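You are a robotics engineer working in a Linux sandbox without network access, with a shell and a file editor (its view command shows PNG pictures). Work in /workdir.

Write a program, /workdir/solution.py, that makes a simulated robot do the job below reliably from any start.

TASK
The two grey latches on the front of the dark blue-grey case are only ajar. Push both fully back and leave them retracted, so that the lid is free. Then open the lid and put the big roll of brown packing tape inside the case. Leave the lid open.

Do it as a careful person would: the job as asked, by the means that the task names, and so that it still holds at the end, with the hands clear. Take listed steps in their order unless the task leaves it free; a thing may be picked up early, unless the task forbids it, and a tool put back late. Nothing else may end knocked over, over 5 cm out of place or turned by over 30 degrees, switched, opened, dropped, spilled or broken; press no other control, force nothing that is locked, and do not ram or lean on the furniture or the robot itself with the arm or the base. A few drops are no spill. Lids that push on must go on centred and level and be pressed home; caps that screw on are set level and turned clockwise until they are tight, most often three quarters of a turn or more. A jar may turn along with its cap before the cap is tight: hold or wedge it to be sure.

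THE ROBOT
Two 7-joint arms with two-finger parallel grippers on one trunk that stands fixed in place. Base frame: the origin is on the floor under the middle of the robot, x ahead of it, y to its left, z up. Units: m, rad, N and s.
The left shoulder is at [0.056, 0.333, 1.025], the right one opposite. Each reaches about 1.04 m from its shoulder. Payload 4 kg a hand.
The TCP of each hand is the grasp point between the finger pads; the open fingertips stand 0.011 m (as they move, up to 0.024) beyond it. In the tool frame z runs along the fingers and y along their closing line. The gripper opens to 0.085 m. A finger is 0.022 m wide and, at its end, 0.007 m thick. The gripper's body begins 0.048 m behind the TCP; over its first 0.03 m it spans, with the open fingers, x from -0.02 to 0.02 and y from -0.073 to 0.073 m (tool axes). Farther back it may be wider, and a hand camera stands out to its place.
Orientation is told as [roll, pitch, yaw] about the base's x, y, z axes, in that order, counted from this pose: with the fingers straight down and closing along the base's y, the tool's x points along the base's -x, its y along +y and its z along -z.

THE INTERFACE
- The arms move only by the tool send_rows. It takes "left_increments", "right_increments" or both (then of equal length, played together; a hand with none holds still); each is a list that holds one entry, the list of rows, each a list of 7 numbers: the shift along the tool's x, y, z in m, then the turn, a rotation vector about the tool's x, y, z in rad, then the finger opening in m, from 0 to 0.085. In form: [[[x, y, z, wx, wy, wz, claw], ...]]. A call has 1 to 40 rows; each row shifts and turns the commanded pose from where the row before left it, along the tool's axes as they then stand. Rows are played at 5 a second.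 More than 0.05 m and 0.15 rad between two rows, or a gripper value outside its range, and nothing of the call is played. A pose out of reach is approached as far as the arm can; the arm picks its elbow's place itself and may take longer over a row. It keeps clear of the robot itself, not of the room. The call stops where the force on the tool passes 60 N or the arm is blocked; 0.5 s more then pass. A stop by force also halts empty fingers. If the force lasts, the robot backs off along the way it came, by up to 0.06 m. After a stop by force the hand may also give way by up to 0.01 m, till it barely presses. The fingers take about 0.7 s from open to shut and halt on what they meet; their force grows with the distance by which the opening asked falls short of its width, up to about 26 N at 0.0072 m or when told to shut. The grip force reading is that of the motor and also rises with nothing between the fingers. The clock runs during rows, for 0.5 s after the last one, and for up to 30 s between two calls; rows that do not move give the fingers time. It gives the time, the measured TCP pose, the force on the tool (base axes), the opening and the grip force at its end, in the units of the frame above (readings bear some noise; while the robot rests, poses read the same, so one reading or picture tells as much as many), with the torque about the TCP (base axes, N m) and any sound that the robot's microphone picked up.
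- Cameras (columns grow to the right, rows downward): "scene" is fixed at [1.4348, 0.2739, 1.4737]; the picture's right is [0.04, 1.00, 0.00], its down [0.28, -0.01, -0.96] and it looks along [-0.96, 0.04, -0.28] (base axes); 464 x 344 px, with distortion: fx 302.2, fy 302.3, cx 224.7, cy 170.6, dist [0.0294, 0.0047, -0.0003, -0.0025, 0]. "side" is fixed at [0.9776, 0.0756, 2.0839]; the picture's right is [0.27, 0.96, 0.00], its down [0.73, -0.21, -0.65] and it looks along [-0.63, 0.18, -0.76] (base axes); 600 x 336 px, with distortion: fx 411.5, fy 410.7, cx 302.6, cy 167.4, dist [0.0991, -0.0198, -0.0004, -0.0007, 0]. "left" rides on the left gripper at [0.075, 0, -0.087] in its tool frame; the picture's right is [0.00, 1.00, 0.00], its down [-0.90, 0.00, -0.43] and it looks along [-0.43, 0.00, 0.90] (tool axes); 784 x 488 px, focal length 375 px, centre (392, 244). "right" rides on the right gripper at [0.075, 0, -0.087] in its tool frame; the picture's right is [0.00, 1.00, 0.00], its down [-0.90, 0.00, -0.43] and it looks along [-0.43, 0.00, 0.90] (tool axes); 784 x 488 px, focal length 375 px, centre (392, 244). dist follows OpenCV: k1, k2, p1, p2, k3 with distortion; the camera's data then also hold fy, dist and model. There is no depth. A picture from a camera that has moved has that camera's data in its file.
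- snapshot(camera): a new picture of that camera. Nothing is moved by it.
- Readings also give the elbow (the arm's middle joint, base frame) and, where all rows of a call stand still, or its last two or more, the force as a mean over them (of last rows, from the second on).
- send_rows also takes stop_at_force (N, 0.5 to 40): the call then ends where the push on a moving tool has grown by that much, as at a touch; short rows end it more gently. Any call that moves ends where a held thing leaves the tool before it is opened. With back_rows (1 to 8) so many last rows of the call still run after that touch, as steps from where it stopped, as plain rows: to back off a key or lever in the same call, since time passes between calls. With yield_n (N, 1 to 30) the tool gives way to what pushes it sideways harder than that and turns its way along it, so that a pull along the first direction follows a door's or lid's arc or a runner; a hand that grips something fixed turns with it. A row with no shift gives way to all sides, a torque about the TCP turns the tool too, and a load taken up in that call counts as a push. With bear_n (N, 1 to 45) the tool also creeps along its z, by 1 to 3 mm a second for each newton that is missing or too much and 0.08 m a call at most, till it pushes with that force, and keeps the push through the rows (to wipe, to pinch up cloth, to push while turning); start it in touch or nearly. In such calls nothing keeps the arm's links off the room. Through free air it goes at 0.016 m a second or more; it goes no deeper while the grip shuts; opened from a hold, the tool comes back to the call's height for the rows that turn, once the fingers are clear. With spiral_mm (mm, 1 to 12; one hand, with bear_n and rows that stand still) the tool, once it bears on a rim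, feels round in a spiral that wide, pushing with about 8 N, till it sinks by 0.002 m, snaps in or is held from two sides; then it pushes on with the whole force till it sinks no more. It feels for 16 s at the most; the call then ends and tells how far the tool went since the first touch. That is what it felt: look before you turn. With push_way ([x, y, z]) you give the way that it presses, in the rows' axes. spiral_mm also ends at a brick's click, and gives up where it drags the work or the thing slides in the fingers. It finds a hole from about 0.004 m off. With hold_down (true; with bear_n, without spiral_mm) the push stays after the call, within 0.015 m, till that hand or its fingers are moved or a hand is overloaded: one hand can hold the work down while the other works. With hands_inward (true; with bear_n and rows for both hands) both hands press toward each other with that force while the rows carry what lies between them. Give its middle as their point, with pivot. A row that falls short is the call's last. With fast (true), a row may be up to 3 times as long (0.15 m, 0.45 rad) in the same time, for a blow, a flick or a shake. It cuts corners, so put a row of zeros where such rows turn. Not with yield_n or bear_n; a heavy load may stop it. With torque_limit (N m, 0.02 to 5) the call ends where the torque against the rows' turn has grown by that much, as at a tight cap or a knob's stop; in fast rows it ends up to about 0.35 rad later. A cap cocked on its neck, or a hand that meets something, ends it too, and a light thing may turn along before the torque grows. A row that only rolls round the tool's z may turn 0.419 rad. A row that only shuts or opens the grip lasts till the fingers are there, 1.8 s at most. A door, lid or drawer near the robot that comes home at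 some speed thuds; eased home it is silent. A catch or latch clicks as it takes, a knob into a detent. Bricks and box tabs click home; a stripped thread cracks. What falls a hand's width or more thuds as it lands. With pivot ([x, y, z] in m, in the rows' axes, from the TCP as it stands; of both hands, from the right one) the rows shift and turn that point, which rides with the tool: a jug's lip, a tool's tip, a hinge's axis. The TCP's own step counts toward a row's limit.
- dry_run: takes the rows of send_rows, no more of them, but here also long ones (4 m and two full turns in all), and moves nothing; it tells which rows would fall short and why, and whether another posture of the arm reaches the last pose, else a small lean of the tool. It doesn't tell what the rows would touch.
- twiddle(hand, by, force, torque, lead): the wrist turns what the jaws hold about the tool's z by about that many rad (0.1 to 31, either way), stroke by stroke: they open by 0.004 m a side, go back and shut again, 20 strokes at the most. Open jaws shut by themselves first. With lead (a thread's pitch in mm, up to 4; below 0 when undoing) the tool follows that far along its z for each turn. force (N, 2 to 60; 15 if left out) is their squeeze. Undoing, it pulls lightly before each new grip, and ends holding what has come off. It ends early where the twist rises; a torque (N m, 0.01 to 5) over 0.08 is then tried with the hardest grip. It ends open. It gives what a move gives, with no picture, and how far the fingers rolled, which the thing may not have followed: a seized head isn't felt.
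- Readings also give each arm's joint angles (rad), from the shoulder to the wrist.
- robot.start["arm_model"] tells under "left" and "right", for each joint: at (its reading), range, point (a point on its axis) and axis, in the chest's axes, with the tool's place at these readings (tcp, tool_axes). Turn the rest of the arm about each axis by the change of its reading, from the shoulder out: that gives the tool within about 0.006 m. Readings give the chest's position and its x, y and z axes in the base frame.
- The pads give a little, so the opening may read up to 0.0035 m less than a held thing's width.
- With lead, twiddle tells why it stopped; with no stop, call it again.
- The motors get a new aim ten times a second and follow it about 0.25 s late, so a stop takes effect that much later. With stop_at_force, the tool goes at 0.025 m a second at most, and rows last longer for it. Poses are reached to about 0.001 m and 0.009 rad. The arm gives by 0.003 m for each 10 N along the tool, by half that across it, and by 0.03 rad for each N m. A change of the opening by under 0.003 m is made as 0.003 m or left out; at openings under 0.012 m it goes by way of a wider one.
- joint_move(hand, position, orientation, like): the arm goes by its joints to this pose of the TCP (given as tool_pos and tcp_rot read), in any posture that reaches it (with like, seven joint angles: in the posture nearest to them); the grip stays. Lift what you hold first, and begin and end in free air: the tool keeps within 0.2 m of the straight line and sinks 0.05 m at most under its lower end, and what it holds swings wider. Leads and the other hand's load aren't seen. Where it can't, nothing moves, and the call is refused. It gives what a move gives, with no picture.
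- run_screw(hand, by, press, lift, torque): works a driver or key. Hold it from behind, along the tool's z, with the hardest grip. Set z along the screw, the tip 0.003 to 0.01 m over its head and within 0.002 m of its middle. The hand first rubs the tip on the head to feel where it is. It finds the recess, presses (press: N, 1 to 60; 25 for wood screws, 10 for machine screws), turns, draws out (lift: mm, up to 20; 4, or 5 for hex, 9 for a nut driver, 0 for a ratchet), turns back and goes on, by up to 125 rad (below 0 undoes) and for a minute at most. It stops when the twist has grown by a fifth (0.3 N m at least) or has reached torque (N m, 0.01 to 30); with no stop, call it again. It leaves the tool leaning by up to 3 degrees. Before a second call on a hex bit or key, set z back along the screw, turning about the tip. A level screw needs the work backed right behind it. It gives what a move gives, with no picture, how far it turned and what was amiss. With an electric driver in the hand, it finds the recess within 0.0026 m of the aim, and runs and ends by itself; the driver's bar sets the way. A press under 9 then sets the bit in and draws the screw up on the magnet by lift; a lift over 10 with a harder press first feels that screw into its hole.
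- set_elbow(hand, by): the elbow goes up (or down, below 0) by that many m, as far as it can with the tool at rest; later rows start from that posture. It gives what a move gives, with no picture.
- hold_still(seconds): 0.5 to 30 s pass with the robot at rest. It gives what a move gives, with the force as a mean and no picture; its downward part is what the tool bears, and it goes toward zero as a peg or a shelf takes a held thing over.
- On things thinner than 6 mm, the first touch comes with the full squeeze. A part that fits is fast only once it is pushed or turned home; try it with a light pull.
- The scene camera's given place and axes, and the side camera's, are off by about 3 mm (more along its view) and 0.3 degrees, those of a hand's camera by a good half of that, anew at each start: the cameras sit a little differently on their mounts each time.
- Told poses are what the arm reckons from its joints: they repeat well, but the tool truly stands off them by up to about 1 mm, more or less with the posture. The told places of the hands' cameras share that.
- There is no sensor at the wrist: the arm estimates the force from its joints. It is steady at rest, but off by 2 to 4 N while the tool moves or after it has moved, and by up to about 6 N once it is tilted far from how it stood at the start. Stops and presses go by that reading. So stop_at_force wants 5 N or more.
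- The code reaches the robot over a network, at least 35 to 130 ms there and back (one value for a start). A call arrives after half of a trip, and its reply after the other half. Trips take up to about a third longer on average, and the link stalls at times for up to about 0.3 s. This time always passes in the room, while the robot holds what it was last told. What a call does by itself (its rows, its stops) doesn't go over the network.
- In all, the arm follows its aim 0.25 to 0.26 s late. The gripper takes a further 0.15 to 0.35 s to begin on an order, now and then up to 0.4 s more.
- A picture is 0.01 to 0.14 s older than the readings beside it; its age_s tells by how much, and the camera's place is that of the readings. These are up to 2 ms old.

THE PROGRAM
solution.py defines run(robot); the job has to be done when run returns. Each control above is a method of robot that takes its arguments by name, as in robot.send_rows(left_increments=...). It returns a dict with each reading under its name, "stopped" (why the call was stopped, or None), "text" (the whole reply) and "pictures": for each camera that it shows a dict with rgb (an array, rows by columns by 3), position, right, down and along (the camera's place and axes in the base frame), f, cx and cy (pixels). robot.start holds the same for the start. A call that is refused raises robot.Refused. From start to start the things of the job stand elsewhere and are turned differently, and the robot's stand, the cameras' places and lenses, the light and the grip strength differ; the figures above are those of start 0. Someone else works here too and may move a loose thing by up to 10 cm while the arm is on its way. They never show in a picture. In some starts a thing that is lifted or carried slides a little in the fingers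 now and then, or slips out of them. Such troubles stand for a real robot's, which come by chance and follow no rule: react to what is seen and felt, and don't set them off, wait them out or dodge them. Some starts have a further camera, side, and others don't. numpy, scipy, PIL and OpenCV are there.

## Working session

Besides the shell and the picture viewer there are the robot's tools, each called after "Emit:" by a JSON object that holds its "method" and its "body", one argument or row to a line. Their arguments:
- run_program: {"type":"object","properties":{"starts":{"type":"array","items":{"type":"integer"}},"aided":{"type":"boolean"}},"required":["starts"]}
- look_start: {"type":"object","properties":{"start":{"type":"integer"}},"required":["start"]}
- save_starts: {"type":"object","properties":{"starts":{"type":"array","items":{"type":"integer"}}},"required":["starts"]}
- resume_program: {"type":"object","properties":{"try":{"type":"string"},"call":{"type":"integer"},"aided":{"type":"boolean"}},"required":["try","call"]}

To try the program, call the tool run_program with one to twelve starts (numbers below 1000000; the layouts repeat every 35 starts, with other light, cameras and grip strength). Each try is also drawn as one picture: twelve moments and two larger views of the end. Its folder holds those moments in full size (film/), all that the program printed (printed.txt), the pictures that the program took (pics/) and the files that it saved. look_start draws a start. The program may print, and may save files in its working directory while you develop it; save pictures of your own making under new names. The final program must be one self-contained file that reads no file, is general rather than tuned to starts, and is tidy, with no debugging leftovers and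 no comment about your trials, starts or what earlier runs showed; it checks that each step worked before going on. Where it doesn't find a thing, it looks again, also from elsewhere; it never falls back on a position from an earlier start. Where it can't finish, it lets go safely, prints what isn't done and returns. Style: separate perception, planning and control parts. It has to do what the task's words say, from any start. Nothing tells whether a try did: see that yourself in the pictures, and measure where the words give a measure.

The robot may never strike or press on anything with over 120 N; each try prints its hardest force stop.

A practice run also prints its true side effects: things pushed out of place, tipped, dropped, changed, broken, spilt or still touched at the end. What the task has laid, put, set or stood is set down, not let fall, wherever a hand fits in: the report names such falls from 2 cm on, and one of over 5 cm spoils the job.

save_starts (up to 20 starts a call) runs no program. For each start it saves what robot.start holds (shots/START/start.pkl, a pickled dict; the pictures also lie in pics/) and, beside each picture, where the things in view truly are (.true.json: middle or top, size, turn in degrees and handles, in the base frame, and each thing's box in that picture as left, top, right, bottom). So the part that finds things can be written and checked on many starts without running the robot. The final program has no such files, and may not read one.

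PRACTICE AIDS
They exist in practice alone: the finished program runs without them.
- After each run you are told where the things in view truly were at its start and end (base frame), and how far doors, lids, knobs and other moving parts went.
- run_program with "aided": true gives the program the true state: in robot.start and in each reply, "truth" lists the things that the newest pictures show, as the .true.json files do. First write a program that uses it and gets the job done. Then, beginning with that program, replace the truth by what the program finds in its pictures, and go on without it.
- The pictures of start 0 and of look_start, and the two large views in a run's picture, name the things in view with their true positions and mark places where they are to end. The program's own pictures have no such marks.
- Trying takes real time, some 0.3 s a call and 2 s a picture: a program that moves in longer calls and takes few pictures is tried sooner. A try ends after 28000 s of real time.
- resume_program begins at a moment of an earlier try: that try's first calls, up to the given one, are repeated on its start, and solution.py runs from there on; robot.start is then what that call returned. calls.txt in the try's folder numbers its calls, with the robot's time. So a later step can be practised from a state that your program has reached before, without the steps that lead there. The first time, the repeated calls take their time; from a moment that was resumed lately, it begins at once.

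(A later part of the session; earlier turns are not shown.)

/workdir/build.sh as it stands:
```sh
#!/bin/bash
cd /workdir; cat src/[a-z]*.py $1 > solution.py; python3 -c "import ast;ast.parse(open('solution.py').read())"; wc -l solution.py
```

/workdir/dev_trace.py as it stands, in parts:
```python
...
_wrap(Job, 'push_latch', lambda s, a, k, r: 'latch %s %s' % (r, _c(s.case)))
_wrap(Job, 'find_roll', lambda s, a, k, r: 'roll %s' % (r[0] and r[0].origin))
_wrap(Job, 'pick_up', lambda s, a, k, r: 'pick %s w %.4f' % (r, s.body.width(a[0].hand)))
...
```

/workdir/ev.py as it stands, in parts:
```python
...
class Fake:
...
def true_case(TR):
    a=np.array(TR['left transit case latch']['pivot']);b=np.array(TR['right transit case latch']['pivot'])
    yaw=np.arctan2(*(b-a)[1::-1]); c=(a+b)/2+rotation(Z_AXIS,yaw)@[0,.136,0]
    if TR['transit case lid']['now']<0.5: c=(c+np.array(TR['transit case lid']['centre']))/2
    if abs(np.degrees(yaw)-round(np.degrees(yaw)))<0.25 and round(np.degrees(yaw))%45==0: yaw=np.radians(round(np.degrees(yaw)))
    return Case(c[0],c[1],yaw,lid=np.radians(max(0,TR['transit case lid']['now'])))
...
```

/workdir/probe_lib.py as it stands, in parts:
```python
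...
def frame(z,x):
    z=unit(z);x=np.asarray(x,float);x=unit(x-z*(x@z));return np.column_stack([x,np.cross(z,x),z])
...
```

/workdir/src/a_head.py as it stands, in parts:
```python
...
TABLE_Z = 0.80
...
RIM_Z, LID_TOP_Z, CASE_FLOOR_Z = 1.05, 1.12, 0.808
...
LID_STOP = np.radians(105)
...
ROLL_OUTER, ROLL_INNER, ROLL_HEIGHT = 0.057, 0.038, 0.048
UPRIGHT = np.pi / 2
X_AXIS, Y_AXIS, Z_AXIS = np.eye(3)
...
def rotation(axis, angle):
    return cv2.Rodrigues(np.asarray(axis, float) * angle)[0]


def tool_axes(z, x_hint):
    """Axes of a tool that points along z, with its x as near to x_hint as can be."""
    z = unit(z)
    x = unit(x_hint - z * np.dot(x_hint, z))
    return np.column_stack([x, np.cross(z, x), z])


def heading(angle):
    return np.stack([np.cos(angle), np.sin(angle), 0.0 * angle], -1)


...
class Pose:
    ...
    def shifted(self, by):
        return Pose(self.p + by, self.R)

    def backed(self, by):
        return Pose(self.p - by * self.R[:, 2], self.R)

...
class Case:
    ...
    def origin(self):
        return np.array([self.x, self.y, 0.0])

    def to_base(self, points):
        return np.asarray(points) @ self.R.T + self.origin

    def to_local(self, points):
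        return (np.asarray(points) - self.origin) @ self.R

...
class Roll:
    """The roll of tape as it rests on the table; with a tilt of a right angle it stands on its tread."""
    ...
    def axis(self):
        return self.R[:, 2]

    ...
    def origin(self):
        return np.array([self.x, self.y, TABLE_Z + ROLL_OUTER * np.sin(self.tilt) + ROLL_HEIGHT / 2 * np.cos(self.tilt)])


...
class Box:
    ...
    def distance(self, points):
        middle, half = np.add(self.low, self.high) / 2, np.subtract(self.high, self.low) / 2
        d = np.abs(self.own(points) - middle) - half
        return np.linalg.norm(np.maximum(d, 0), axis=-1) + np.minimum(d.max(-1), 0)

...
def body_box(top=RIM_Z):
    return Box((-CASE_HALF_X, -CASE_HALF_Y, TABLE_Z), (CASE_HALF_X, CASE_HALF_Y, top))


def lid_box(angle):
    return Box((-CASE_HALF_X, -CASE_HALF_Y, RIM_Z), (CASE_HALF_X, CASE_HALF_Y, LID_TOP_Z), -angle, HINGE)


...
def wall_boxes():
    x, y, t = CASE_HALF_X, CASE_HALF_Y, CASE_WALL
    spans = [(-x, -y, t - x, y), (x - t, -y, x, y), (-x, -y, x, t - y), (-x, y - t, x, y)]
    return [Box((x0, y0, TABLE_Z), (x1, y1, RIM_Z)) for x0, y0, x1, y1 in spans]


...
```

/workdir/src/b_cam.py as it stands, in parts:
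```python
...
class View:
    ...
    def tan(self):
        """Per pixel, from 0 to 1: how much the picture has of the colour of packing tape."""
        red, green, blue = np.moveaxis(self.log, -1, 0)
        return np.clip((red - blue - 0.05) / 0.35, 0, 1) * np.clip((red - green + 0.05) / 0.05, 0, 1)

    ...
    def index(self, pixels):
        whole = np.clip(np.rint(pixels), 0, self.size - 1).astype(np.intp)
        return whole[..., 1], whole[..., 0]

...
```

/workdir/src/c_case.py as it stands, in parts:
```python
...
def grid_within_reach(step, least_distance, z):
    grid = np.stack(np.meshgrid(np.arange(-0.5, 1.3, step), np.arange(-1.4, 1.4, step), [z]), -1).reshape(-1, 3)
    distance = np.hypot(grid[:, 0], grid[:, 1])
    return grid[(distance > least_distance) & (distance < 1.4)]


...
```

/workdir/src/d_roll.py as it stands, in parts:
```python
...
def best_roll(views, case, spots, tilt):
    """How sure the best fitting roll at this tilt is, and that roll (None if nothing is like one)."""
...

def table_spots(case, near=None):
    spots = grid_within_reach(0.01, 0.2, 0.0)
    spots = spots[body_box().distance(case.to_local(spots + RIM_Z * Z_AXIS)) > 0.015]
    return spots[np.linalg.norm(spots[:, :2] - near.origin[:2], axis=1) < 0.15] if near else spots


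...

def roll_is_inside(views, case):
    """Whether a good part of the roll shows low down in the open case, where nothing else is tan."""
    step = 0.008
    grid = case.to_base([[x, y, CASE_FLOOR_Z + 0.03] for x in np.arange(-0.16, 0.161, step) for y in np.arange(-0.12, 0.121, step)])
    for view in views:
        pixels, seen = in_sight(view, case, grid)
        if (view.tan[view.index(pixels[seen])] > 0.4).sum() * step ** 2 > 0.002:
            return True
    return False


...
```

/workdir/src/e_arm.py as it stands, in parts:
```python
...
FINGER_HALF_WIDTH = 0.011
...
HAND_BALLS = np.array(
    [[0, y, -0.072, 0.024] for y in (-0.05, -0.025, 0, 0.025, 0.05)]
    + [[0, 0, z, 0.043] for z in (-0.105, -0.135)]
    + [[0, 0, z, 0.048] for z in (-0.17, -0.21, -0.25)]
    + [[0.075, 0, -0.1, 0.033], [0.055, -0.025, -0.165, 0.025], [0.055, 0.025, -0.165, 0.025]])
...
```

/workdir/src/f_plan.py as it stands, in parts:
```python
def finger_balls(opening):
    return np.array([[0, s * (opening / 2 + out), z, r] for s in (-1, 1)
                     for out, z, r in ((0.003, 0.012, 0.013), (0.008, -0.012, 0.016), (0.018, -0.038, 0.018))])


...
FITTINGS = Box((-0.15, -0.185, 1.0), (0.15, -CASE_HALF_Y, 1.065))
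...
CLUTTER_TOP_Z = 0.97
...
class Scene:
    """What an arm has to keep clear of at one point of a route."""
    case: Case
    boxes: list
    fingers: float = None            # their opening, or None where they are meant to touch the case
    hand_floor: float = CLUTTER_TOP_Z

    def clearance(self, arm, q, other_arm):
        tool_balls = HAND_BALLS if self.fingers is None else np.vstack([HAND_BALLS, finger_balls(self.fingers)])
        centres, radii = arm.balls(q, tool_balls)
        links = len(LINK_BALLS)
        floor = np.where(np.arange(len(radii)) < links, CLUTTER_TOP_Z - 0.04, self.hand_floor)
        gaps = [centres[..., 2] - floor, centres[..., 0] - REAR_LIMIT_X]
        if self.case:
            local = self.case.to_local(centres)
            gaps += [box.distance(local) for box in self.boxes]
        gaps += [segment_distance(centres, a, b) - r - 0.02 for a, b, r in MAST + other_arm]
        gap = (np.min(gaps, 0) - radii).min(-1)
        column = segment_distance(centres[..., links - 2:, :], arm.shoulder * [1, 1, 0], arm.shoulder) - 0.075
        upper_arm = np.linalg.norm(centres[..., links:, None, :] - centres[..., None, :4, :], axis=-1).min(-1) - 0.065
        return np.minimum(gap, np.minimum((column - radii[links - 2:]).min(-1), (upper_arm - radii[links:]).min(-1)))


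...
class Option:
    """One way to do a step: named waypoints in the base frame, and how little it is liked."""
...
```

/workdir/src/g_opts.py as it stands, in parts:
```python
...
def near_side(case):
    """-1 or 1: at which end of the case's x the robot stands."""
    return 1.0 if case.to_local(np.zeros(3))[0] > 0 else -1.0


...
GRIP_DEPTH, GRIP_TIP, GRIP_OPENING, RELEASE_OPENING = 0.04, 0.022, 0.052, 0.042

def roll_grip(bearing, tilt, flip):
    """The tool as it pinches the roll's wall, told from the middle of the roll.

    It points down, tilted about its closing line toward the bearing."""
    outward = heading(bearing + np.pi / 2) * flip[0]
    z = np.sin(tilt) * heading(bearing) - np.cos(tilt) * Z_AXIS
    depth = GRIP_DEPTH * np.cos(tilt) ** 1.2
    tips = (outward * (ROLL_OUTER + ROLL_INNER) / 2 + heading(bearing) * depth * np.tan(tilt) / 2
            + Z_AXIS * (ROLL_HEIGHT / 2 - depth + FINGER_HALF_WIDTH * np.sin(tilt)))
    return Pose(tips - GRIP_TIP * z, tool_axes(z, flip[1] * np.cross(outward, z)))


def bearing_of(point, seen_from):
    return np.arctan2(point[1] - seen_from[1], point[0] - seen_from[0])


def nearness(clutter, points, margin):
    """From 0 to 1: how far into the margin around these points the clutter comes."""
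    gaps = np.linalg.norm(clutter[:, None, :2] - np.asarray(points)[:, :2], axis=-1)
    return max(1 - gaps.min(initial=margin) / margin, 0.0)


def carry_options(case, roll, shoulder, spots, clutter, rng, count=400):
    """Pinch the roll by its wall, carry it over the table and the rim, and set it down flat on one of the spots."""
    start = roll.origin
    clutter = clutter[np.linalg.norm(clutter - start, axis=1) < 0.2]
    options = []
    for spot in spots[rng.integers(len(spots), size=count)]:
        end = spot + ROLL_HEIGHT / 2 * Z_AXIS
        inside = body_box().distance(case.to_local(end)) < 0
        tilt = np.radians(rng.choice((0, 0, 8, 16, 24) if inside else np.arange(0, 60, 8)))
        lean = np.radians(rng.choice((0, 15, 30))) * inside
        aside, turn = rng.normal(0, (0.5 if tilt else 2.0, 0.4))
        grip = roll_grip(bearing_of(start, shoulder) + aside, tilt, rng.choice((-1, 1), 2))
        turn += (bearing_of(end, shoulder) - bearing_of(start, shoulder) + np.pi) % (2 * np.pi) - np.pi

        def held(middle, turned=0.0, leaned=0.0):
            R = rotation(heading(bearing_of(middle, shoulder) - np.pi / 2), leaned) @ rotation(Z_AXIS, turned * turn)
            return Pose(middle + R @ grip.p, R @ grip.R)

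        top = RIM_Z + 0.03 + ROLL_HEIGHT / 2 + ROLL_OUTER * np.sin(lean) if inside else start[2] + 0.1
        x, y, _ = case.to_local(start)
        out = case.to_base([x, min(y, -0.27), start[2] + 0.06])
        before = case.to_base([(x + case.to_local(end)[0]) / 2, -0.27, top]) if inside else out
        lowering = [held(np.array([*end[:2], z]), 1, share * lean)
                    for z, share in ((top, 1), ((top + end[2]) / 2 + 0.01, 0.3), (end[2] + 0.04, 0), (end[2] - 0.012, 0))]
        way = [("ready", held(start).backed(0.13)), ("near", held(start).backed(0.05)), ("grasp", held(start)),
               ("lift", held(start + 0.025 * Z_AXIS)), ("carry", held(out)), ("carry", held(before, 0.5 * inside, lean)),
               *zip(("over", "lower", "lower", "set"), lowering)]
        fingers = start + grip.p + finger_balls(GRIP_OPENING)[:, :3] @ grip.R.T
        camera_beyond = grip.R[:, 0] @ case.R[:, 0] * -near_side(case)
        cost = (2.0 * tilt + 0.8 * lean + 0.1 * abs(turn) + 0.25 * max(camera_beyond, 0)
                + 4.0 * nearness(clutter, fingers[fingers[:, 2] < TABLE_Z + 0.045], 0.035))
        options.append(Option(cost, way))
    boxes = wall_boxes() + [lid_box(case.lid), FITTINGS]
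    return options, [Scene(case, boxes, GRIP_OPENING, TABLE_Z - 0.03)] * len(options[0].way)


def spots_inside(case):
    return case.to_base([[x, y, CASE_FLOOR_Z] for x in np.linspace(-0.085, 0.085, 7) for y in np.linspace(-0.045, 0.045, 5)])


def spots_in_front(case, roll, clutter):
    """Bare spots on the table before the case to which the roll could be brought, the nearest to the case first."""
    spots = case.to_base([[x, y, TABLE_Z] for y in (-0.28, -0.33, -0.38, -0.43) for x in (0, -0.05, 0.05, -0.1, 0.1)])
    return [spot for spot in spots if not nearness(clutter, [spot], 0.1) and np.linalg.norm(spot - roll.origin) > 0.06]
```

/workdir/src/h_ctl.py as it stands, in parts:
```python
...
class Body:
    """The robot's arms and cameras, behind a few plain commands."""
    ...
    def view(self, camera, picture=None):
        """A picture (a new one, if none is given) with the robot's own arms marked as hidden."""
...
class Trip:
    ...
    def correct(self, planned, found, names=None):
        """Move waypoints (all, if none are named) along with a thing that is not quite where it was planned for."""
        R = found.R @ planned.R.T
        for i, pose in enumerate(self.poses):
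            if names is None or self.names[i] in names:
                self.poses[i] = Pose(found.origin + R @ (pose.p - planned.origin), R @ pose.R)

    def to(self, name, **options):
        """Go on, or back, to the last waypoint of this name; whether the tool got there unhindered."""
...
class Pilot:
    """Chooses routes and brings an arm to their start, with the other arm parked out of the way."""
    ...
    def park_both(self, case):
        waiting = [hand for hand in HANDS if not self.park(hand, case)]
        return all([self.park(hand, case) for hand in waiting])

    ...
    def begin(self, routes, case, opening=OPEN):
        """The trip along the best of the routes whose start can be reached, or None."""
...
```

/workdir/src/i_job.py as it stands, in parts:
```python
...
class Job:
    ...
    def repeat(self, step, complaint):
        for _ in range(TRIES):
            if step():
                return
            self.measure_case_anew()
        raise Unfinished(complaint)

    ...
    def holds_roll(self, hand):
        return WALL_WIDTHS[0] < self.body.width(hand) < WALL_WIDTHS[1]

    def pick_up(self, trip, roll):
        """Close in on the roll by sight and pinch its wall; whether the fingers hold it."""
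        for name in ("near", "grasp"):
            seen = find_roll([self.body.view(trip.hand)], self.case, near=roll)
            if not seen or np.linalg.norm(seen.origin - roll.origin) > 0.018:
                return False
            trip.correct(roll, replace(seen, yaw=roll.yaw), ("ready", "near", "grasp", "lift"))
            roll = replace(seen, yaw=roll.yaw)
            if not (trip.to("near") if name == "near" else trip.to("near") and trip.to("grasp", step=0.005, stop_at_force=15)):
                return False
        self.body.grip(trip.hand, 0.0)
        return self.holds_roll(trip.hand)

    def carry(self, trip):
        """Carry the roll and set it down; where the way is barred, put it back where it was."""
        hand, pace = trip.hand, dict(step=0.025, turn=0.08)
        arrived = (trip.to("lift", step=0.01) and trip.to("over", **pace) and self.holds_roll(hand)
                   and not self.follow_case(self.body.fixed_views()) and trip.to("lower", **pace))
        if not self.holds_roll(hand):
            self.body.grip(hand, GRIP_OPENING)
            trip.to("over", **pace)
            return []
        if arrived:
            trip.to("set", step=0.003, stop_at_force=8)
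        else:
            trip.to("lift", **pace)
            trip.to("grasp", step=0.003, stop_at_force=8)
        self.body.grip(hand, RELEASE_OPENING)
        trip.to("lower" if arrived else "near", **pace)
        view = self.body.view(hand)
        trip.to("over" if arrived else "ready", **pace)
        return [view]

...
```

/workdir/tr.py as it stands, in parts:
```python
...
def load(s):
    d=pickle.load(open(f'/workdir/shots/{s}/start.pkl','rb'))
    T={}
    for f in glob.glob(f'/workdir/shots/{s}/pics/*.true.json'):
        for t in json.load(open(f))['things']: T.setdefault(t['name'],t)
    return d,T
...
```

```bash
cd /workdir; python3 - <<'E'
def sub(f,a,b):
    s=open(f).read(); assert s.count(a)==1,(f,a,s.count(a)); open(f,'w').write(s.replace(a,b))
s=open('src/d_roll.py').read()
a=s.index('def table_spots'); b=s.index('def roll_is_inside')
s=s[:a]+'''def table_spots(case, near=None, span=0.15):
    """Where the roll could rest on the table: anywhere within reach, or within span of near."""
    spots = grid_within_reach(0.01, 0.2, 0.0)
    spots = spots[body_box().distance(case.to_local(spots + RIM_Z * Z_AXIS)) > 0.015]
    return spots[np.linalg.norm(spots[:, :2] - near.origin[:2], axis=1) < span] if near else spots


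def find_roll(views, case, near=None):
    """The roll on the table (within a hand's width of near, if that is given), or None.

    It mostly lies flat; after a fall it may stand on its tread or lean on something."""
    sureness, roll, spots = 0.0, None, table_spots(case, near)
    for tilt in (0.0, UPRIGHT, *np.radians([15, 75, 30, 60, 45])):
        leaning = 0 < tilt < UPRIGHT
        if sureness > 0.72 or (leaning and sureness < 0.25):
            break
        evidence, fit = best_roll(views, case, table_spots(case, roll, 0.05) if leaning else spots, tilt)
        if evidence - 0.08 * leaning > sureness:
            sureness, roll = evidence - 0.08 * leaning, fit
    return roll if sureness > 0.6 else None


'''+s[b:]
open('src/d_roll.py','w').write(s)

s=open('src/g_opts.py').read()
a=s.index('def roll_grip'); b=s.index('def bearing_of')
s=s[:a]+'''def roll_grip(tilt, flip):
    """The tool as it pinches the roll's wall, in the roll's own frame.

    It comes down on the face that looks along z, tilted about its closing line toward x."""
    z = np.array([np.sin(tilt), 0.0, -np.cos(tilt)])
    depth = GRIP_DEPTH * np.cos(tilt) ** 1.2
    tips = np.array([depth * np.tan(tilt) / 2, flip[0] * (ROLL_OUTER + ROLL_INNER) / 2,
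                     ROLL_HEIGHT / 2 - depth + FINGER_HALF_WIDTH * np.sin(tilt)])
    return Pose(tips - GRIP_TIP * z, tool_axes(z, flip[1] * np.cross(Y_AXIS, z)))


'''+s[b:]
a=s.index('def carry_options'); b=s.index('def spots_inside')
s=s[:a]+'''def carry_options(case, roll, shoulder, spots, clutter, rng, count=400):
    """Pinch the roll by its wall, carry it over the table and the rim, and set it down flat on one of the spots."""
    start = roll.origin
    clutter = clutter[np.linalg.norm(clutter - start, axis=1) < 0.2]
    options = []
    for spot in spots[rng.integers(len(spots), size=count)]:
        end = spot + ROLL_HEIGHT / 2 * Z_AXIS
        inside = body_box().distance(case.to_local(end)) < 0
        tilt = np.radians(rng.choice((0, 0, 8, 16, 24) if inside else np.arange(0, 60, 8)))
        lean = np.radians(rng.choice((0, 15, 30))) * inside
        aside, turn = rng.normal(0, (0.5 if tilt else 2.0, 0.4)) * rng.choice((1, 1, 3))
        grip = roll_grip(tilt, rng.choice((-1, 1), 2))
        face = roll.axis * (rng.choice((-1, 1)) if roll.tilt == UPRIGHT else 1)
        first = tool_axes(face, heading(bearing_of(start, shoulder) + aside) - 1.5 * Z_AXIS)
        spin = Rotation.from_matrix(rotation(Z_AXIS, bearing_of(end, shoulder) + aside + turn) @ first.T).as_rotvec()

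        def held(middle, turned=0.0, leaned=0.0):
            R = rotation(heading(bearing_of(middle, shoulder) - np.pi / 2), leaned) @ rotation(spin, turned) @ first
            return Pose(middle + R @ grip.p, R @ grip.R)

        grasp = held(start)
        fingers = grasp.p + finger_balls(GRIP_OPENING)[:, :3] @ grasp.R.T
        if fingers[:, 2].min() < TABLE_Z + 0.01:
            continue
        top = RIM_Z + 0.03 + ROLL_HEIGHT / 2 + ROLL_OUTER * np.sin(lean) if inside else start[2] + 0.1
        x, y, _ = case.to_local(start)
        out = case.to_base([x, min(y, -0.27), start[2] + 0.06])
        before = case.to_base([(x + case.to_local(end)[0]) / 2, -0.27, top]) if inside else out
        lowering = [held(np.array([*end[:2], z]), 1, share * lean)
                    for z, share in ((top, 1), ((top + end[2]) / 2 + 0.01, 0.3), (end[2] + 0.04, 0), (end[2] - 0.012, 0))]
        way = [("ready", grasp.backed(0.13)), ("near", grasp.backed(0.05)), ("grasp", grasp),
               ("lift", held(start + 0.025 * Z_AXIS)), ("carry", held(out)), ("carry", held(before, 0.5 * inside, lean)),
               *zip(("over", "lower", "lower", "set"), lowering)]
        camera_beyond = grasp.R[:, 0] @ case.R[:, 0] * -near_side(case)
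        cost = (tilt + np.arccos(max(-grasp.R[2, 2], 0.0) - 1e-9) + 0.8 * lean + 0.1 * np.linalg.norm(spin)
                + 0.25 * max(camera_beyond, 0) + 1.5 * np.linalg.norm(case.to_local(end)[:2]) * inside
                + 4.0 * nearness(clutter, fingers[fingers[:, 2] < TABLE_Z + 0.045], 0.035))
        options.append(Option(cost, way))
    boxes = wall_boxes() + [lid_box(case.lid), FITTINGS]
    return options, [Scene(case, boxes, GRIP_OPENING, TABLE_Z, finger_dip=0.04)] * len(way)


'''+s[b:]
open('src/g_opts.py','w').write(s)
sub('src/f_plan.py','''    hand_floor: float = CLUTTER_TOP_Z
''','''    hand_floor: float = CLUTTER_TOP_Z
    finger_dip: float = 0.0          # how far the fingers may go below the hand's floor
''')
sub('src/f_plan.py','''        floor = np.where(np.arange(len(radii)) < links, CLUTTER_TOP_Z - 0.04, self.hand_floor)
''','''        floor = np.repeat([CLUTTER_TOP_Z - 0.04, self.hand_floor, self.hand_floor - self.finger_dip],
                          [links, len(HAND_BALLS), len(tool_balls) - len(HAND_BALLS)])
''')
E
cat > t8.py <<'E'
exec(open('ev.py').read())
import collections
rng=np.random.default_rng(int(sys.argv[1])); tilt=np.radians(float(sys.argv[2])); tilt=UPRIGHT if tilt>1.56 else tilt
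for s in map(int,sys.argv[3:]):
    st,T=load(s); body=Body(Fake(st)); P=Pilot(body,rng); case=replace(true_case(T),lid=LID_STOP)
    none=np.zeros((0,3)); out=[]
    for k in range(4):
        yaw=rng.uniform(0,2*np.pi)
        r=Roll(0,0,yaw,tilt); ext=abs(r.axis@case.R[:,1])*.024+np.sqrt(1-(r.axis@case.R[:,1])**2)*.057
        x=rng.uniform(-.22,.22); y=-.135-ext-(0 if k==0 else rng.uniform(0,.25))
        p=case.to_base([x,y,0]); roll=Roll(p[0],p[1],yaw,tilt)
        t=time.time()
        f=lambda spots,rounds: P.routes(lambda arm: carry_options(case,roll,arm.shoulder,np.array(spots),none,rng),case,rounds=rounds)
        routes=f(spots_inside(case),2) if tilt<1 else []; how='in'
        spots=spots_in_front(case,roll,none)
        while spots and not routes: routes,spots=f(spots[:5],1),spots[5:]; how='st%d'%len(spots)
        out.append('(%.2f %.2f a%3.0f) %s %d %s %.0fs'%(x,y,np.degrees(yaw-case.yaw)%180,how if routes else 'NONE',len(routes),routes and '%.1f'%routes[0].cost,time.time()-t))
    print(s,' | '.join(out),flush=True)
E
(timeout 500 python3 t8.py 0 90 0 1 2 3 4 5 6 7 8 > v/o1.txt 2>&1 &  timeout 500 python3 t8.py 0 0 0 1 2 3 4 5 6 7 8 > v/o2.txt 2>&1; wait); cat v/o1.txt v/o2.txt
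```

```text
0 (-0.10 -0.16 a  4) st15 30 2.6 1s | (0.15 -0.27 a168) st15 60 2.2 1s | (-0.05 -0.17 a 14) st15 37 2.6 1s | (0.09 -0.33 a  5) st14 53 2.3 1s
1 (0.08 -0.19 a148) st15 67 2.5 1s | (-0.18 -0.33 a 43) st15 132 2.4 1s | (0.17 -0.33 a 91) st15 90 2.2 1s | (0.19 -0.40 a 24) st15 79 2.2 1s
2 (-0.17 -0.20 a100) st15 69 3.0 1s | (-0.06 -0.39 a 89) st14 138 2.2 1s | (-0.01 -0.33 a118) st14 164 2.0 1s | (0.21 -0.19 a152) st15 17 3.1 1s
3 (0.16 -0.17 a170) st15 56 2.3 1s | (0.04 -0.29 a 53) st14 41 2.8 1s | (0.00 -0.20 a115) st15 20 2.7 1s | (-0.03 -0.21 a 23) st15 56 2.3 1s
4 (-0.12 -0.18 a157) st15 30 2.2 1s | (0.10 -0.21 a 49) NONE 0 [] 11s | (0.21 -0.40 a 19) st15 5 3.3 2s | (-0.10 -0.22 a 48) st15 3 4.2 1s
5 (-0.00 -0.16 a175) st15 47 2.5 1s | (0.15 -0.20 a 82) st15 27 3.5 1s | (0.20 -0.32 a148) st15 91 2.3 1s | (-0.07 -0.36 a178) st15 23 3.1 1s
6 (0.19 -0.16 a174) NONE 0 [] 8s | (-0.00 -0.40 a 17) st15 51 2.5 1s | (0.18 -0.25 a103) st15 11 4.1 1s | (0.21 -0.19 a  9) NONE 0 [] 8s
7 (-0.18 -0.19 a 91) st15 3 3.9 1s | (-0.21 -0.36 a150) st15 22 2.5 1s | (0.20 -0.41 a167) st15 10 2.9 1s | (0.10 -0.37 a 97) st14 22 2.9 1s
8 (-0.13 -0.17 a170) st15 94 2.0 1s | (0.10 -0.36 a 45) st14 40 2.4 1s | (-0.21 -0.37 a164) st15 99 2.0 1s | (0.15 -0.38 a143) st15 56 2.4 1s
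0 (-0.10 -0.19 a  4) in 19 2.1 2s | (-0.20 -0.26 a 85) in 307 0.9 3s | (0.01 -0.23 a172) in 284 1.0 3s | (0.03 -0.28 a129) in 534 0.7 4s
1 (0.03 -0.19 a 46) in 14 2.2 2s | (-0.05 -0.37 a  8) in 143 1.3 3s | (-0.04 -0.40 a 32) in 111 1.9 3s | (-0.20 -0.43 a  5) in 71 1.4 3s
2 (0.15 -0.19 a 66) st15 82 2.5 6s | (0.17 -0.41 a 80) st15 279 1.8 6s | (0.21 -0.37 a 14) st15 139 2.1 5s | (-0.03 -0.22 a 60) in 43 2.1 2s
3 (-0.02 -0.19 a 44) in 6 2.3 2s | (0.10 -0.43 a 94) in 374 1.0 4s | (-0.15 -0.34 a145) in 246 1.2 3s | (-0.15 -0.31 a170) in 227 1.2 3s
4 (-0.11 -0.19 a 58) in 10 2.6 2s | (-0.20 -0.24 a128) in 293 0.7 3s | (0.18 -0.27 a 72) in 279 1.2 3s | (-0.07 -0.22 a 20) in 186 1.1 3s
5 (0.17 -0.19 a132) in 38 1.9 2s | (-0.15 -0.31 a116) in 170 1.4 3s | (0.20 -0.33 a166) in 295 1.3 4s | (-0.22 -0.44 a 49) in 47 1.8 2s
6 (-0.05 -0.19 a 59) st15 205 1.8 7s | (0.02 -0.28 a128) in 48 1.6 2s | (0.14 -0.43 a161) st14 214 2.1 6s | (-0.04 -0.21 a121) in 5 2.7 2s
7 (-0.14 -0.19 a166) in 15 2.5 2s | (-0.13 -0.24 a163) in 162 1.3 3s | (-0.22 -0.29 a105) in 103 1.8 2s | (0.07 -0.19 a154) in 20 1.9 2s
8 (-0.17 -0.19 a 70) in 20 1.7 2s | (-0.10 -0.29 a172) in 94 1.3 2s | (-0.07 -0.31 a158) in 72 1.5 2s | (-0.14 -0.42 a119) in 234 1.4 3s
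```

```bash
cd /workdir; python3 - <<'E'
s=open('src/i_job.py').read()
a=s.index('    def pick_up'); b=s.index('    def carry(self')
s=s[:a]+'''    def line_up(self, trip, roll):
        """Aim the trip at the roll as the hand sees it. Gives that roll, or None if it needs a new plan."""
        seen = find_roll([self.body.view(trip.hand)], self.case, near=roll)
        if not seen or np.linalg.norm(seen.origin - roll.origin) > 0.018 or abs(seen.axis @ roll.axis) < 0.95:
            return None
        aimed = replace(roll, x=seen.x, y=seen.y)
        trip.correct(roll, aimed, ("ready", "near", "grasp", "lift"))
        return aimed

    def pick_up(self, trip, roll):
        """Close in on the roll by sight and pinch its wall; whether the fingers hold it."""
        roll = self.line_up(trip, roll)
        if not (roll and trip.to("near") and self.line_up(trip, roll) and trip.to("near")
                and trip.to("grasp", step=0.005, stop_at_force=15)):
            return False
        self.body.grip(trip.hand, 0.0)
        return self.holds_roll(trip.hand)

'''+s[b:]
open('src/i_job.py','w').write(s)
s=open('dev_trace.py').read()
s=s.replace("'roll %s' % (r[0] and r[0].origin))","'roll %s' % (r[0] and (r[0].origin, round(np.degrees(r[0].yaw)), round(np.degrees(r[0].tilt)))))")
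open('dev_trace.py','w').write(s)
E
cat > dev_stand.py <<'E'

# ---- dev: first stand the roll up somewhere
def _stand(job):
    rng = np.random.default_rng(int(abs(job.case.x) * 1e6)); case = job.case; none = np.zeros((0, 3))
    for _ in range(8):
        roll, views = job.find_roll([])
        busy = clutter(views, case, roll)
        yaw = rng.uniform(0, 2 * np.pi); tilt = UPRIGHT
        p = case.to_base([rng.uniform(-.18, .18), rng.uniform(-.4, -.2), 0])
        if _MODE == 'lean':
            tilt = np.radians(rng.uniform(50, 72)); yaw = case.yaw + rng.uniform(-.1, .1)
            p = case.to_base([rng.uniform(-.08, .08), -.135 - .057 * np.cos(tilt) - .024 * np.sin(tilt) - 0.004, 0])
        goal = Roll(p[0], p[1], yaw, tilt)
        if nearness(busy, [p], 0.09): continue
        def make(arm):
            opts, scenes = carry_options(case, goal, arm.shoulder, np.array([[roll.x, roll.y, TABLE_Z]]), none, rng)
            out = []
            for o in opts:
                P = [p for _, p in o.way]
                grasp = P[-1].shifted([0, 0, 0.012])
                out.append(Option(o.cost, [("ready", grasp.backed(.13)), ("near", grasp.backed(.05)), ("grasp", grasp), ("lift", P[-2]), ("carry", P[6]),
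                    ("over", P[4]), ("lower", P[3]), ("set", P[2].shifted([0, 0, -0.008])), ("away", P[1]), ("away", P[0])]))
            return out, scenes
        trip = job.pilot.begin(job.pilot.routes(make, case), case, GRIP_OPENING)
        if not trip: continue
        if not job.pick_up(trip, roll):
            job.body.grip(trip.hand, GRIP_OPENING); trip.to("ready"); continue
        trip.to("lift", step=.01) and trip.to("lower", step=.025, turn=.08) and trip.to("set", step=.003, stop_at_force=8)
        job.body.grip(trip.hand, GRIP_OPENING); trip.place = 7; trip.to("away", step=.01)
        job.pilot.park_both(case)
        print('STOOD', goal.origin, round(np.degrees(goal.yaw)), round(np.degrees(tilt)))
        return
_stow = Job.stow_roll
def _stow2(job):
    _stand(job); _stow(job)
Job.stow_roll = _stow2
E
echo "_MODE='up'" > dev_mode.py; ./build.sh "dev_trace.py dev_stand.py dev_mode.py"
```

```text
1554 solution.py
```

Emit:
{"method": "run_program", "body": {
  "starts": [1,3,4,27,28],
  "aided": true
}}

```text
start 1: the program crashed; ended at 93 s after 43 calls; force stops 0; side effects: none; picture: runs/021_start1/film.png
truly, at the start (base frame, m): left transit case latch middle [0.555, -0.091, 1.035], turned to 25.0 degrees (shut 0.0, open 80.0); right transit case latch middle [0.729, -0.284, 1.035], turned to 25.0 degrees (shut 0.0, open 80.0); transit case lid middle [0.755, -0.086, 1.102], turned to -0.0 degrees (shut 0.0, open 105.0); packing tape roll middle [0.431, -0.476, 0.824], turned 97.0 degrees; transit case middle [0.75, -0.091, 0.925], turned -48.0 degrees
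truly, at the end (base frame, m): left transit case latch middle [0.553, -0.093, 1.016], turned to 80.0 degrees (shut 0.0, open 80.0); right transit case latch middle [0.727, -0.287, 1.016], turned to 80.0 degrees (shut 0.0, open 80.0); transit case lid middle [0.92, 0.062, 1.168], turned to 105.0 degrees (shut 0.0, open 105.0); packing tape roll middle [0.431, -0.476, 0.824], turned 97.0 degrees; transit case middle [0.75, -0.09, 0.925], turned -48.0 degrees
truly, parts that move: left transit case latch turns from 0 (shut) to 80 (open) degrees: 25 at the start, 25 to 80 on the way, 80 at the end; right transit case latch turns from 0 (shut) to 80 (open) degrees: 25 at the start, 25 to 80 on the way, 80 at the end; transit case lid turns from 0 (shut) to 105 (open) degrees: -0 at the start, -0 to 105 on the way, 105 at the end
t0 535 r 0.10 0.04    L-0.13 20: 0.63 (0.32)measure True (0.7553 -0.0848 311.87 lid 0)
t20 145 r 0.85 0.63  ev 0.72 lid 0   L-0.13 25: 0.93 (0.63)   L-0.13 75: 0.89 (0.50)latch True (0.7566 -0.0862 311.83 lid 0)
t36 108 r 0.57 0.52  ev 0.77 lid 0   L+0.13 25: 0.64 (0.27)   L+0.13 75: 0.71 (0.29)latch True (0.7562 -0.0856 311.82 lid 0)
t48 288 l 1.34 0.18  ev 0.64 lid 0 ev 0.83 lid 105Traceback (most recent call last):
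  File "<frozen runpy>", line 203, in _run_module_as_main
  File "<frozen runpy>", line 88, in _run_code
  File "solution.py", line 1516, in run
    _run(R())
    ~~~~^^^^^
  File "solution.py", line 1452, in run
    job.do()
    ~~~~~~^^
  File "solution.py", line 1446, in do
    self.stow_roll()
    ~~~~~~~~~~~~~~^^
  File "solution.py", line 1552, in _stow2
    _stand(job); _stow(job)
    ~~~~~~^^^^^
  File "solution.py", line 1523, in _stand
    roll, views = job.find_roll([])
                  ~~~~~~~~~~~~~^^^^
  File "solution.py", line 1467, in g
    m = show(self, a, k, r)
  File "solution.py", line 1485, in <lambda>
    _wrap(Job, 'find_roll', lambda s, a, k, r: 'roll %s' % (r[0] and (r[0].origin, round(np.degrees(r[0].yaw)), round(np.degrees(r[0].tilt)))))
                                               ~~~~~~~~~~^~~~~~~~~~~~~~~~~~~~~~~~~~~~~~~~~~~~~~~~~~~~~~~~~~~~~~~~~~~~~~~~~~~~~~~~~~~~~~~~~~~~~
TypeError: not all arguments converted during string formatting

start 3: the program crashed; ended at 97 s after 42 calls; force stops 0; side effects: none; picture: runs/021_start3/film.png
truly, at the start (base frame, m): left transit case latch middle [0.568, -0.296, 1.035], turned to 25.0 degrees (shut 0.0, open 80.0); right transit case latch middle [0.756, -0.476, 1.035], turned to 25.0 degrees (shut 0.0, open 80.0); transit case lid middle [0.767, -0.276, 1.102], turned to -0.0 degrees (shut 0.0, open 105.0); packing tape roll middle [0.326, -0.474, 0.824], turned 83.0 degrees; transit case middle [0.763, -0.281, 0.925], turned -44.0 degrees; insulating tape middle [0.561, -0.561, 0.809], turned -45.0 degrees
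truly, at the end (base frame, m): left transit case latch middle [0.566, -0.299, 1.016], turned to 80.0 degrees (shut 0.0, open 80.0); right transit case latch middle [0.754, -0.478, 1.016], turned to 80.0 degrees (shut 0.0, open 80.0); transit case lid middle [0.92, -0.116, 1.168], turned to 105.0 degrees (shut 0.0, open 105.0); packing tape roll middle [0.326, -0.474, 0.824], turned 83.0 degrees; transit case middle [0.763, -0.281, 0.925], turned -44.0 degrees
truly, parts that move: left transit case latch turns from 0 (shut) to 80 (open) degrees: 25 at the start, 25 to 80 on the way, 80 at the end; right transit case latch turns from 0 (shut) to 80 (open) degrees: 25 at the start, 25 to 80 on the way, 80 at the end; transit case lid turns from 0 (shut) to 105 (open) degrees: -0 at the start, -0 to 105 on the way, 105 at the end
t0 375 r 0.23 0.09    L-0.13 25: 0.95 (0.54)measure True (0.7678 -0.2743 316.04 lid 0)
t20 118 r 0.61 0.52  ev 0.77 lid 0   L-0.13 25: 0.62 (0.15)   L-0.13 80: 0.63 (0.26)latch True (0.7666 -0.2750 316.24 lid 0)
t37 73 r 0.64 0.52  ev 0.78 lid 0   L+0.13 25: 0.68 (0.19)   L+0.13 80: 0.68 (0.28)latch True (0.7666 -0.2751 316.23 lid 0)
t51 244 l 1.35 0.16   HOP left failed want [ 0.85  -0.566  0.881  0.335  0.318  1.397  0.269] have [ 0.75  -0.499  1.354  0.353 -0.255  1.391  0.382] None
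 ev 0.67 lid 0 ev 0.85 lid 105Traceback (most recent call last):
  File "<frozen runpy>", line 203, in _run_module_as_main
  File "<frozen runpy>", line 88, in _run_code
  File "solution.py", line 1516, in run
    _run(R())
    ~~~~^^^^^
  File "solution.py", line 1452, in run
    job.do()
    ~~~~~~^^
  File "solution.py", line 1446, in do
    self.stow_roll()
    ~~~~~~~~~~~~~~^^
  File "solution.py", line 1552, in _stow2
    _stand(job); _stow(job)
    ~~~~~~^^^^^
  File "solution.py", line 1523, in _stand
    roll, views = job.find_roll([])
                  ~~~~~~~~~~~~~^^^^
  File "solution.py", line 1467, in g
    m = show(self, a, k, r)
  File "solution.py", line 1485, in <lambda>
    _wrap(Job, 'find_roll', lambda s, a, k, r: 'roll %s' % (r[0] and (r[0].origin, round(np.degrees(r[0].yaw)), round(np.degrees(r[0].tilt)))))
                                               ~~~~~~~~~~^~~~~~~~~~~~~~~~~~~~~~~~~~~~~~~~~~~~~~~~~~~~~~~~~~~~~~~~~~~~~~~~~~~~~~~~~~~~~~~~~~~~~
TypeError: not all arguments converted during string formatting

start 4: the program crashed; ended at 106 s after 49 calls; force stops 0; side effects: none; picture: runs/021_start4/film.png
truly, at the start (base frame, m): left transit case latch middle [0.337, 0.576, 1.035], turned to 25.0 degrees (shut 0.0, open 80.0); right transit case latch middle [0.52, 0.759, 1.035], turned to 25.0 degrees (shut 0.0, open 80.0); transit case lid middle [0.321, 0.775, 1.102], turned to -0.0 degrees (shut 0.0, open 105.0); packing tape roll middle [0.53, 0.546, 0.824], turned 98.0 degrees; transit case middle [0.326, 0.77, 0.925], turned 45.0 degrees
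truly, at the end (base frame, m): left transit case latch middle [0.338, 0.572, 1.016], turned to 80.0 degrees (shut 0.0, open 80.0); right transit case latch middle [0.522, 0.756, 1.016], turned to 80.0 degrees (shut 0.0, open 80.0); transit case lid middle [0.164, 0.931, 1.168], turned to 105.0 degrees (shut 0.0, open 105.0); packing tape roll middle [0.53, 0.546, 0.824], turned 98.0 degrees; transit case middle [0.325, 0.77, 0.925], turned 45.0 degrees
truly, parts that move: left transit case latch turns from 0 (shut) to 80 (open) degrees: 25 at the start, 25 to 80 on the way, 80 at the end; right transit case latch turns from 0 (shut) to 80 (open) degrees: 25 at the start, 25 to 80 on the way, 80 at the end; transit case lid turns from 0 (shut) to 105 (open) degrees: -0 at the start, -0 to 105 on the way, 105 at the end
t0 281 r 0.25 0.06    L-0.13 20: 0.77 (0.37)measure True (0.3179 0.7751 45.13 lid 0)
t20 95 l 0.90 0.63  ev 0.73 lid 0   L-0.13 20: 0.71 (0.20)   L-0.13 80: 0.66 (0.22)latch True (0.3186 0.7736 45.05 lid 0)
t47 49 l 1.13 0.73  ev 0.70 lid 0   L+0.13 25: 0.96 (0.95)   L+0.13 75: 0.93 (0.54)latch True (0.3188 0.7749 45.04 lid 0)
t72 178 l 1.99 1.20  ev 0.64 lid 0 ev 0.78 lid 105Traceback (most recent call last):
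  File "<frozen runpy>", line 203, in _run_module_as_main
  File "<frozen runpy>", line 88, in _run_code
  File "solution.py", line 1516, in run
    _run(R())
    ~~~~^^^^^
  File "solution.py", line 1452, in run
    job.do()
    ~~~~~~^^
  File "solution.py", line 1446, in do
    self.stow_roll()
    ~~~~~~~~~~~~~~^^
  File "solution.py", line 1552, in _stow2
    _stand(job); _stow(job)
    ~~~~~~^^^^^
  File "solution.py", line 1523, in _stand
    roll, views = job.find_roll([])
                  ~~~~~~~~~~~~~^^^^
  File "solution.py", line 1467, in g
    m = show(self, a, k, r)
  File "solution.py", line 1485, in <lambda>
    _wrap(Job, 'find_roll', lambda s, a, k, r: 'roll %s' % (r[0] and (r[0].origin, round(np.degrees(r[0].yaw)), round(np.degrees(r[0].tilt)))))
                                               ~~~~~~~~~~^~~~~~~~~~~~~~~~~~~~~~~~~~~~~~~~~~~~~~~~~~~~~~~~~~~~~~~~~~~~~~~~~~~~~~~~~~~~~~~~~~~~~
TypeError: not all arguments converted during string formatting

start 27: the program crashed; ended at 104 s after 44 calls; force stops 0; side effects: none; picture: runs/021_start27/film.png
truly, at the start (base frame, m): left transit case latch middle [0.595, -0.04, 1.035], turned to 25.0 degrees (shut 0.0, open 80.0); right transit case latch middle [0.855, -0.04, 1.035], turned to 25.0 degrees (shut 0.0, open 80.0); transit case lid middle [0.725, 0.112, 1.102], turned to -0.0 degrees (shut 0.0, open 105.0); packing tape roll middle [0.729, -0.396, 0.824], turned 178.0 degrees; transit case middle [0.725, 0.105, 0.925], turned 0.0 degrees
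truly, at the end (base frame, m): left transit case latch middle [0.595, -0.043, 1.016], turned to 80.0 degrees (shut 0.0, open 80.0); right transit case latch middle [0.855, -0.043, 1.016], turned to 80.0 degrees (shut 0.0, open 80.0); transit case lid middle [0.725, 0.334, 1.168], turned to 105.0 degrees (shut 0.0, open 105.0); packing tape roll middle [0.729, -0.396, 0.824], turned 178.0 degrees; transit case middle [0.725, 0.106, 0.925], turned 0.0 degrees
truly, parts that move: left transit case latch turns from 0 (shut) to 80 (open) degrees: 25 at the start, 25 to 80 on the way, 80 at the end; right transit case latch turns from 0 (shut) to 80 (open) degrees: 25 at the start, 25 to 80 on the way, 80 at the end; transit case lid turns from 0 (shut) to 105 (open) degrees: -0 at the start, -0 to 105 on the way, 105 at the end
t0 339 r 0.25 0.04    L-0.13 20: 0.74 (0.48)measure True (0.7243 0.1127 -0.06 lid 0)
t18 121 r 0.78 0.52  ev 0.63 lid 0   L-0.13 25: 0.74 (0.22)   L-0.13 75: 0.73 (0.35)latch True (0.7240 0.1126 -0.10 lid 0)
t38 36 r 0.90 0.73  ev 0.69 lid 0   L+0.13 25: 1.03 (0.83)   L+0.13 75: 0.95 (0.49)latch True (0.7235 0.1131 -0.07 lid 0)
t51 858 l 0.81 0.04   REFUSED it found no way there; nothing moved
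  HOP left failed want [ 1.12   1.073  0.845  0.354  0.621  1.096 -0.917] have [ 0.293  0.806  0.504  0.576  0.49   1.297 -1.237] None
 ev 0.44 lid 0 ev 0.77 lid 105Traceback (most recent call last):
  File "<frozen runpy>", line 203, in _run_module_as_main
  File "<frozen runpy>", line 88, in _run_code
  File "solution.py", line 1516, in run
    _run(R())
    ~~~~^^^^^
  File "solution.py", line 1452, in run
    job.do()
    ~~~~~~^^
  File "solution.py", line 1446, in do
    self.stow_roll()
    ~~~~~~~~~~~~~~^^
  File "solution.py", line 1552, in _stow2
    _stand(job); _stow(job)
    ~~~~~~^^^^^
  File "solution.py", line 1523, in _stand
    roll, views = job.find_roll([])
                  ~~~~~~~~~~~~~^^^^
  File "solution.py", line 1467, in g
    m = show(self, a, k, r)
  File "solution.py", line 1485, in <lambda>
    _wrap(Job, 'find_roll', lambda s, a, k, r: 'roll %s' % (r[0] and (r[0].origin, round(np.degrees(r[0].yaw)), round(np.degrees(r[0].tilt)))))
                                               ~~~~~~~~~~^~~~~~~~~~~~~~~~~~~~~~~~~~~~~~~~~~~~~~~~~~~~~~~~~~~~~~~~~~~~~~~~~~~~~~~~~~~~~~~~~~~~~
TypeError: not all arguments converted during string formatting

start 28: the program crashed; ended at 97 s after 50 calls; force stops 0; side effects: none; picture: runs/021_start28/film.png
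truly, at the start (base frame, m): left transit case latch middle [0.555, -0.408, 1.035], turned to 25.0 degrees (shut 0.0, open 80.0); right transit case latch middle [0.726, -0.604, 1.035], turned to 25.0 degrees (shut 0.0, open 80.0); transit case lid middle [0.755, -0.406, 1.102], turned to -0.0 degrees (shut 0.0, open 105.0); packing tape roll middle [0.367, -0.665, 0.824], turned -148.0 degrees; transit case middle [0.75, -0.41, 0.925], turned -49.0 degrees
truly, at the end (base frame, m): left transit case latch middle [0.553, -0.41, 1.016], turned to 80.0 degrees (shut 0.0, open 80.0); right transit case latch middle [0.724, -0.606, 1.016], turned to 80.0 degrees (shut 0.0, open 80.0); transit case lid middle [0.922, -0.259, 1.168], turned to 105.0 degrees (shut 0.0, open 105.0); packing tape roll middle [0.367, -0.665, 0.824], turned -148.0 degrees; transit case middle [0.75, -0.41, 0.925], turned -49.0 degrees
truly, parts that move: left transit case latch turns from 0 (shut) to 80 (open) degrees: 25 at the start, 25 to 80 on the way, 80 at the end; right transit case latch turns from 0 (shut) to 80 (open) degrees: 25 at the start, 25 to 80 on the way, 80 at the end; transit case lid turns from 0 (shut) to 105 (open) degrees: -0 at the start, -0 to 105 on the way, 105 at the end
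2 1.71  1.096 1.531] have [ 0.977 -0.155  0.175  0.998  1.089  1.621  1.454] None
  REFUSED it found no way there; nothing moved
  HOP left failed want [1.099 0.14  0.37  1.03  1.329 1.355 1.398] have [ 0.977 -0.155  0.175  0.998  1.089  1.621  1.454] None
  REFUSED it found no way there; nothing moved
  HOP left failed want [1.283 0.239 0.229 1.162 1.951 1.037 1.528] have [ 0.977 -0.155  0.175  0.998  1.089  1.621  1.454] None
  REFUSED it found no way there; nothing moved
  HOP left failed want [1.173 0.272 0.598 0.94  1.665 0.952 1.388] have [ 0.977 -0.155  0.175  0.998  1.089  1.621  1.454] None
  TRAVEL failed
  REFUSED it found no way there; nothing moved
  HOP left failed want [1.226 0.367 0.34  1.208 1.738 1.109 1.522] have [ 0.977 -0.155  0.175  0.998  1.089  1.621  1.454] None
  REFUSED it found no way there; nothing moved
  HOP left failed want [1.309 0.275 0.387 1.014 1.64  1.091 1.606] have [ 0.977 -0.155  0.175  0.998  1.089  1.621  1.454] None
  REFUSED it found no way there; nothing moved
  HOP left failed want [1.396 0.235 0.424 1.277 2.073 1.013 1.524] have [ 0.977 -0.155  0.175  0.998  1.089  1.621  1.454] None
  REFUSED it found no way there; nothing moved
  HOP left failed want [1.191 0.011 0.132 1.236 1.588 1.212 1.369] have [ 0.977 -0.155  0.175  0.998  1.089  1.621  1.454] None
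  TRAVEL failed
 ev 0.67 lid 0 ev 0.81 lid 105Traceback (most recent call last):
  File "<frozen runpy>", line 203, in _run_module_as_main
  File "<frozen runpy>", line 88, in _run_code
  File "solution.py", line 1516, in run
    _run(R())
    ~~~~^^^^^
  File "solution.py", line 1452, in run
    job.do()
    ~~~~~~^^
  File "solution.py", line 1446, in do
    self.stow_roll()
    ~~~~~~~~~~~~~~^^
  File "solution.py", line 1552, in _stow2
    _stand(job); _stow(job)
    ~~~~~~^^^^^
  File "solution.py", line 1523, in _stand
    roll, views = job.find_roll([])
                  ~~~~~~~~~~~~~^^^^
  File "solution.py", line 1467, in g
    m = show(self, a, k, r)
  File "solution.py", line 1485, in <lambda>
    _wrap(Job, 'find_roll', lambda s, a, k, r: 'roll %s' % (r[0] and (r[0].origin, round(np.degrees(r[0].yaw)), round(np.degrees(r[0].tilt)))))
                                               ~~~~~~~~~~^~~~~~~~~~~~~~~~~~~~~~~~~~~~~~~~~~~~~~~~~~~~~~~~~~~~~~~~~~~~~~~~~~~~~~~~~~~~~~~~~~~~~
TypeError: not all arguments converted during string formatting
```

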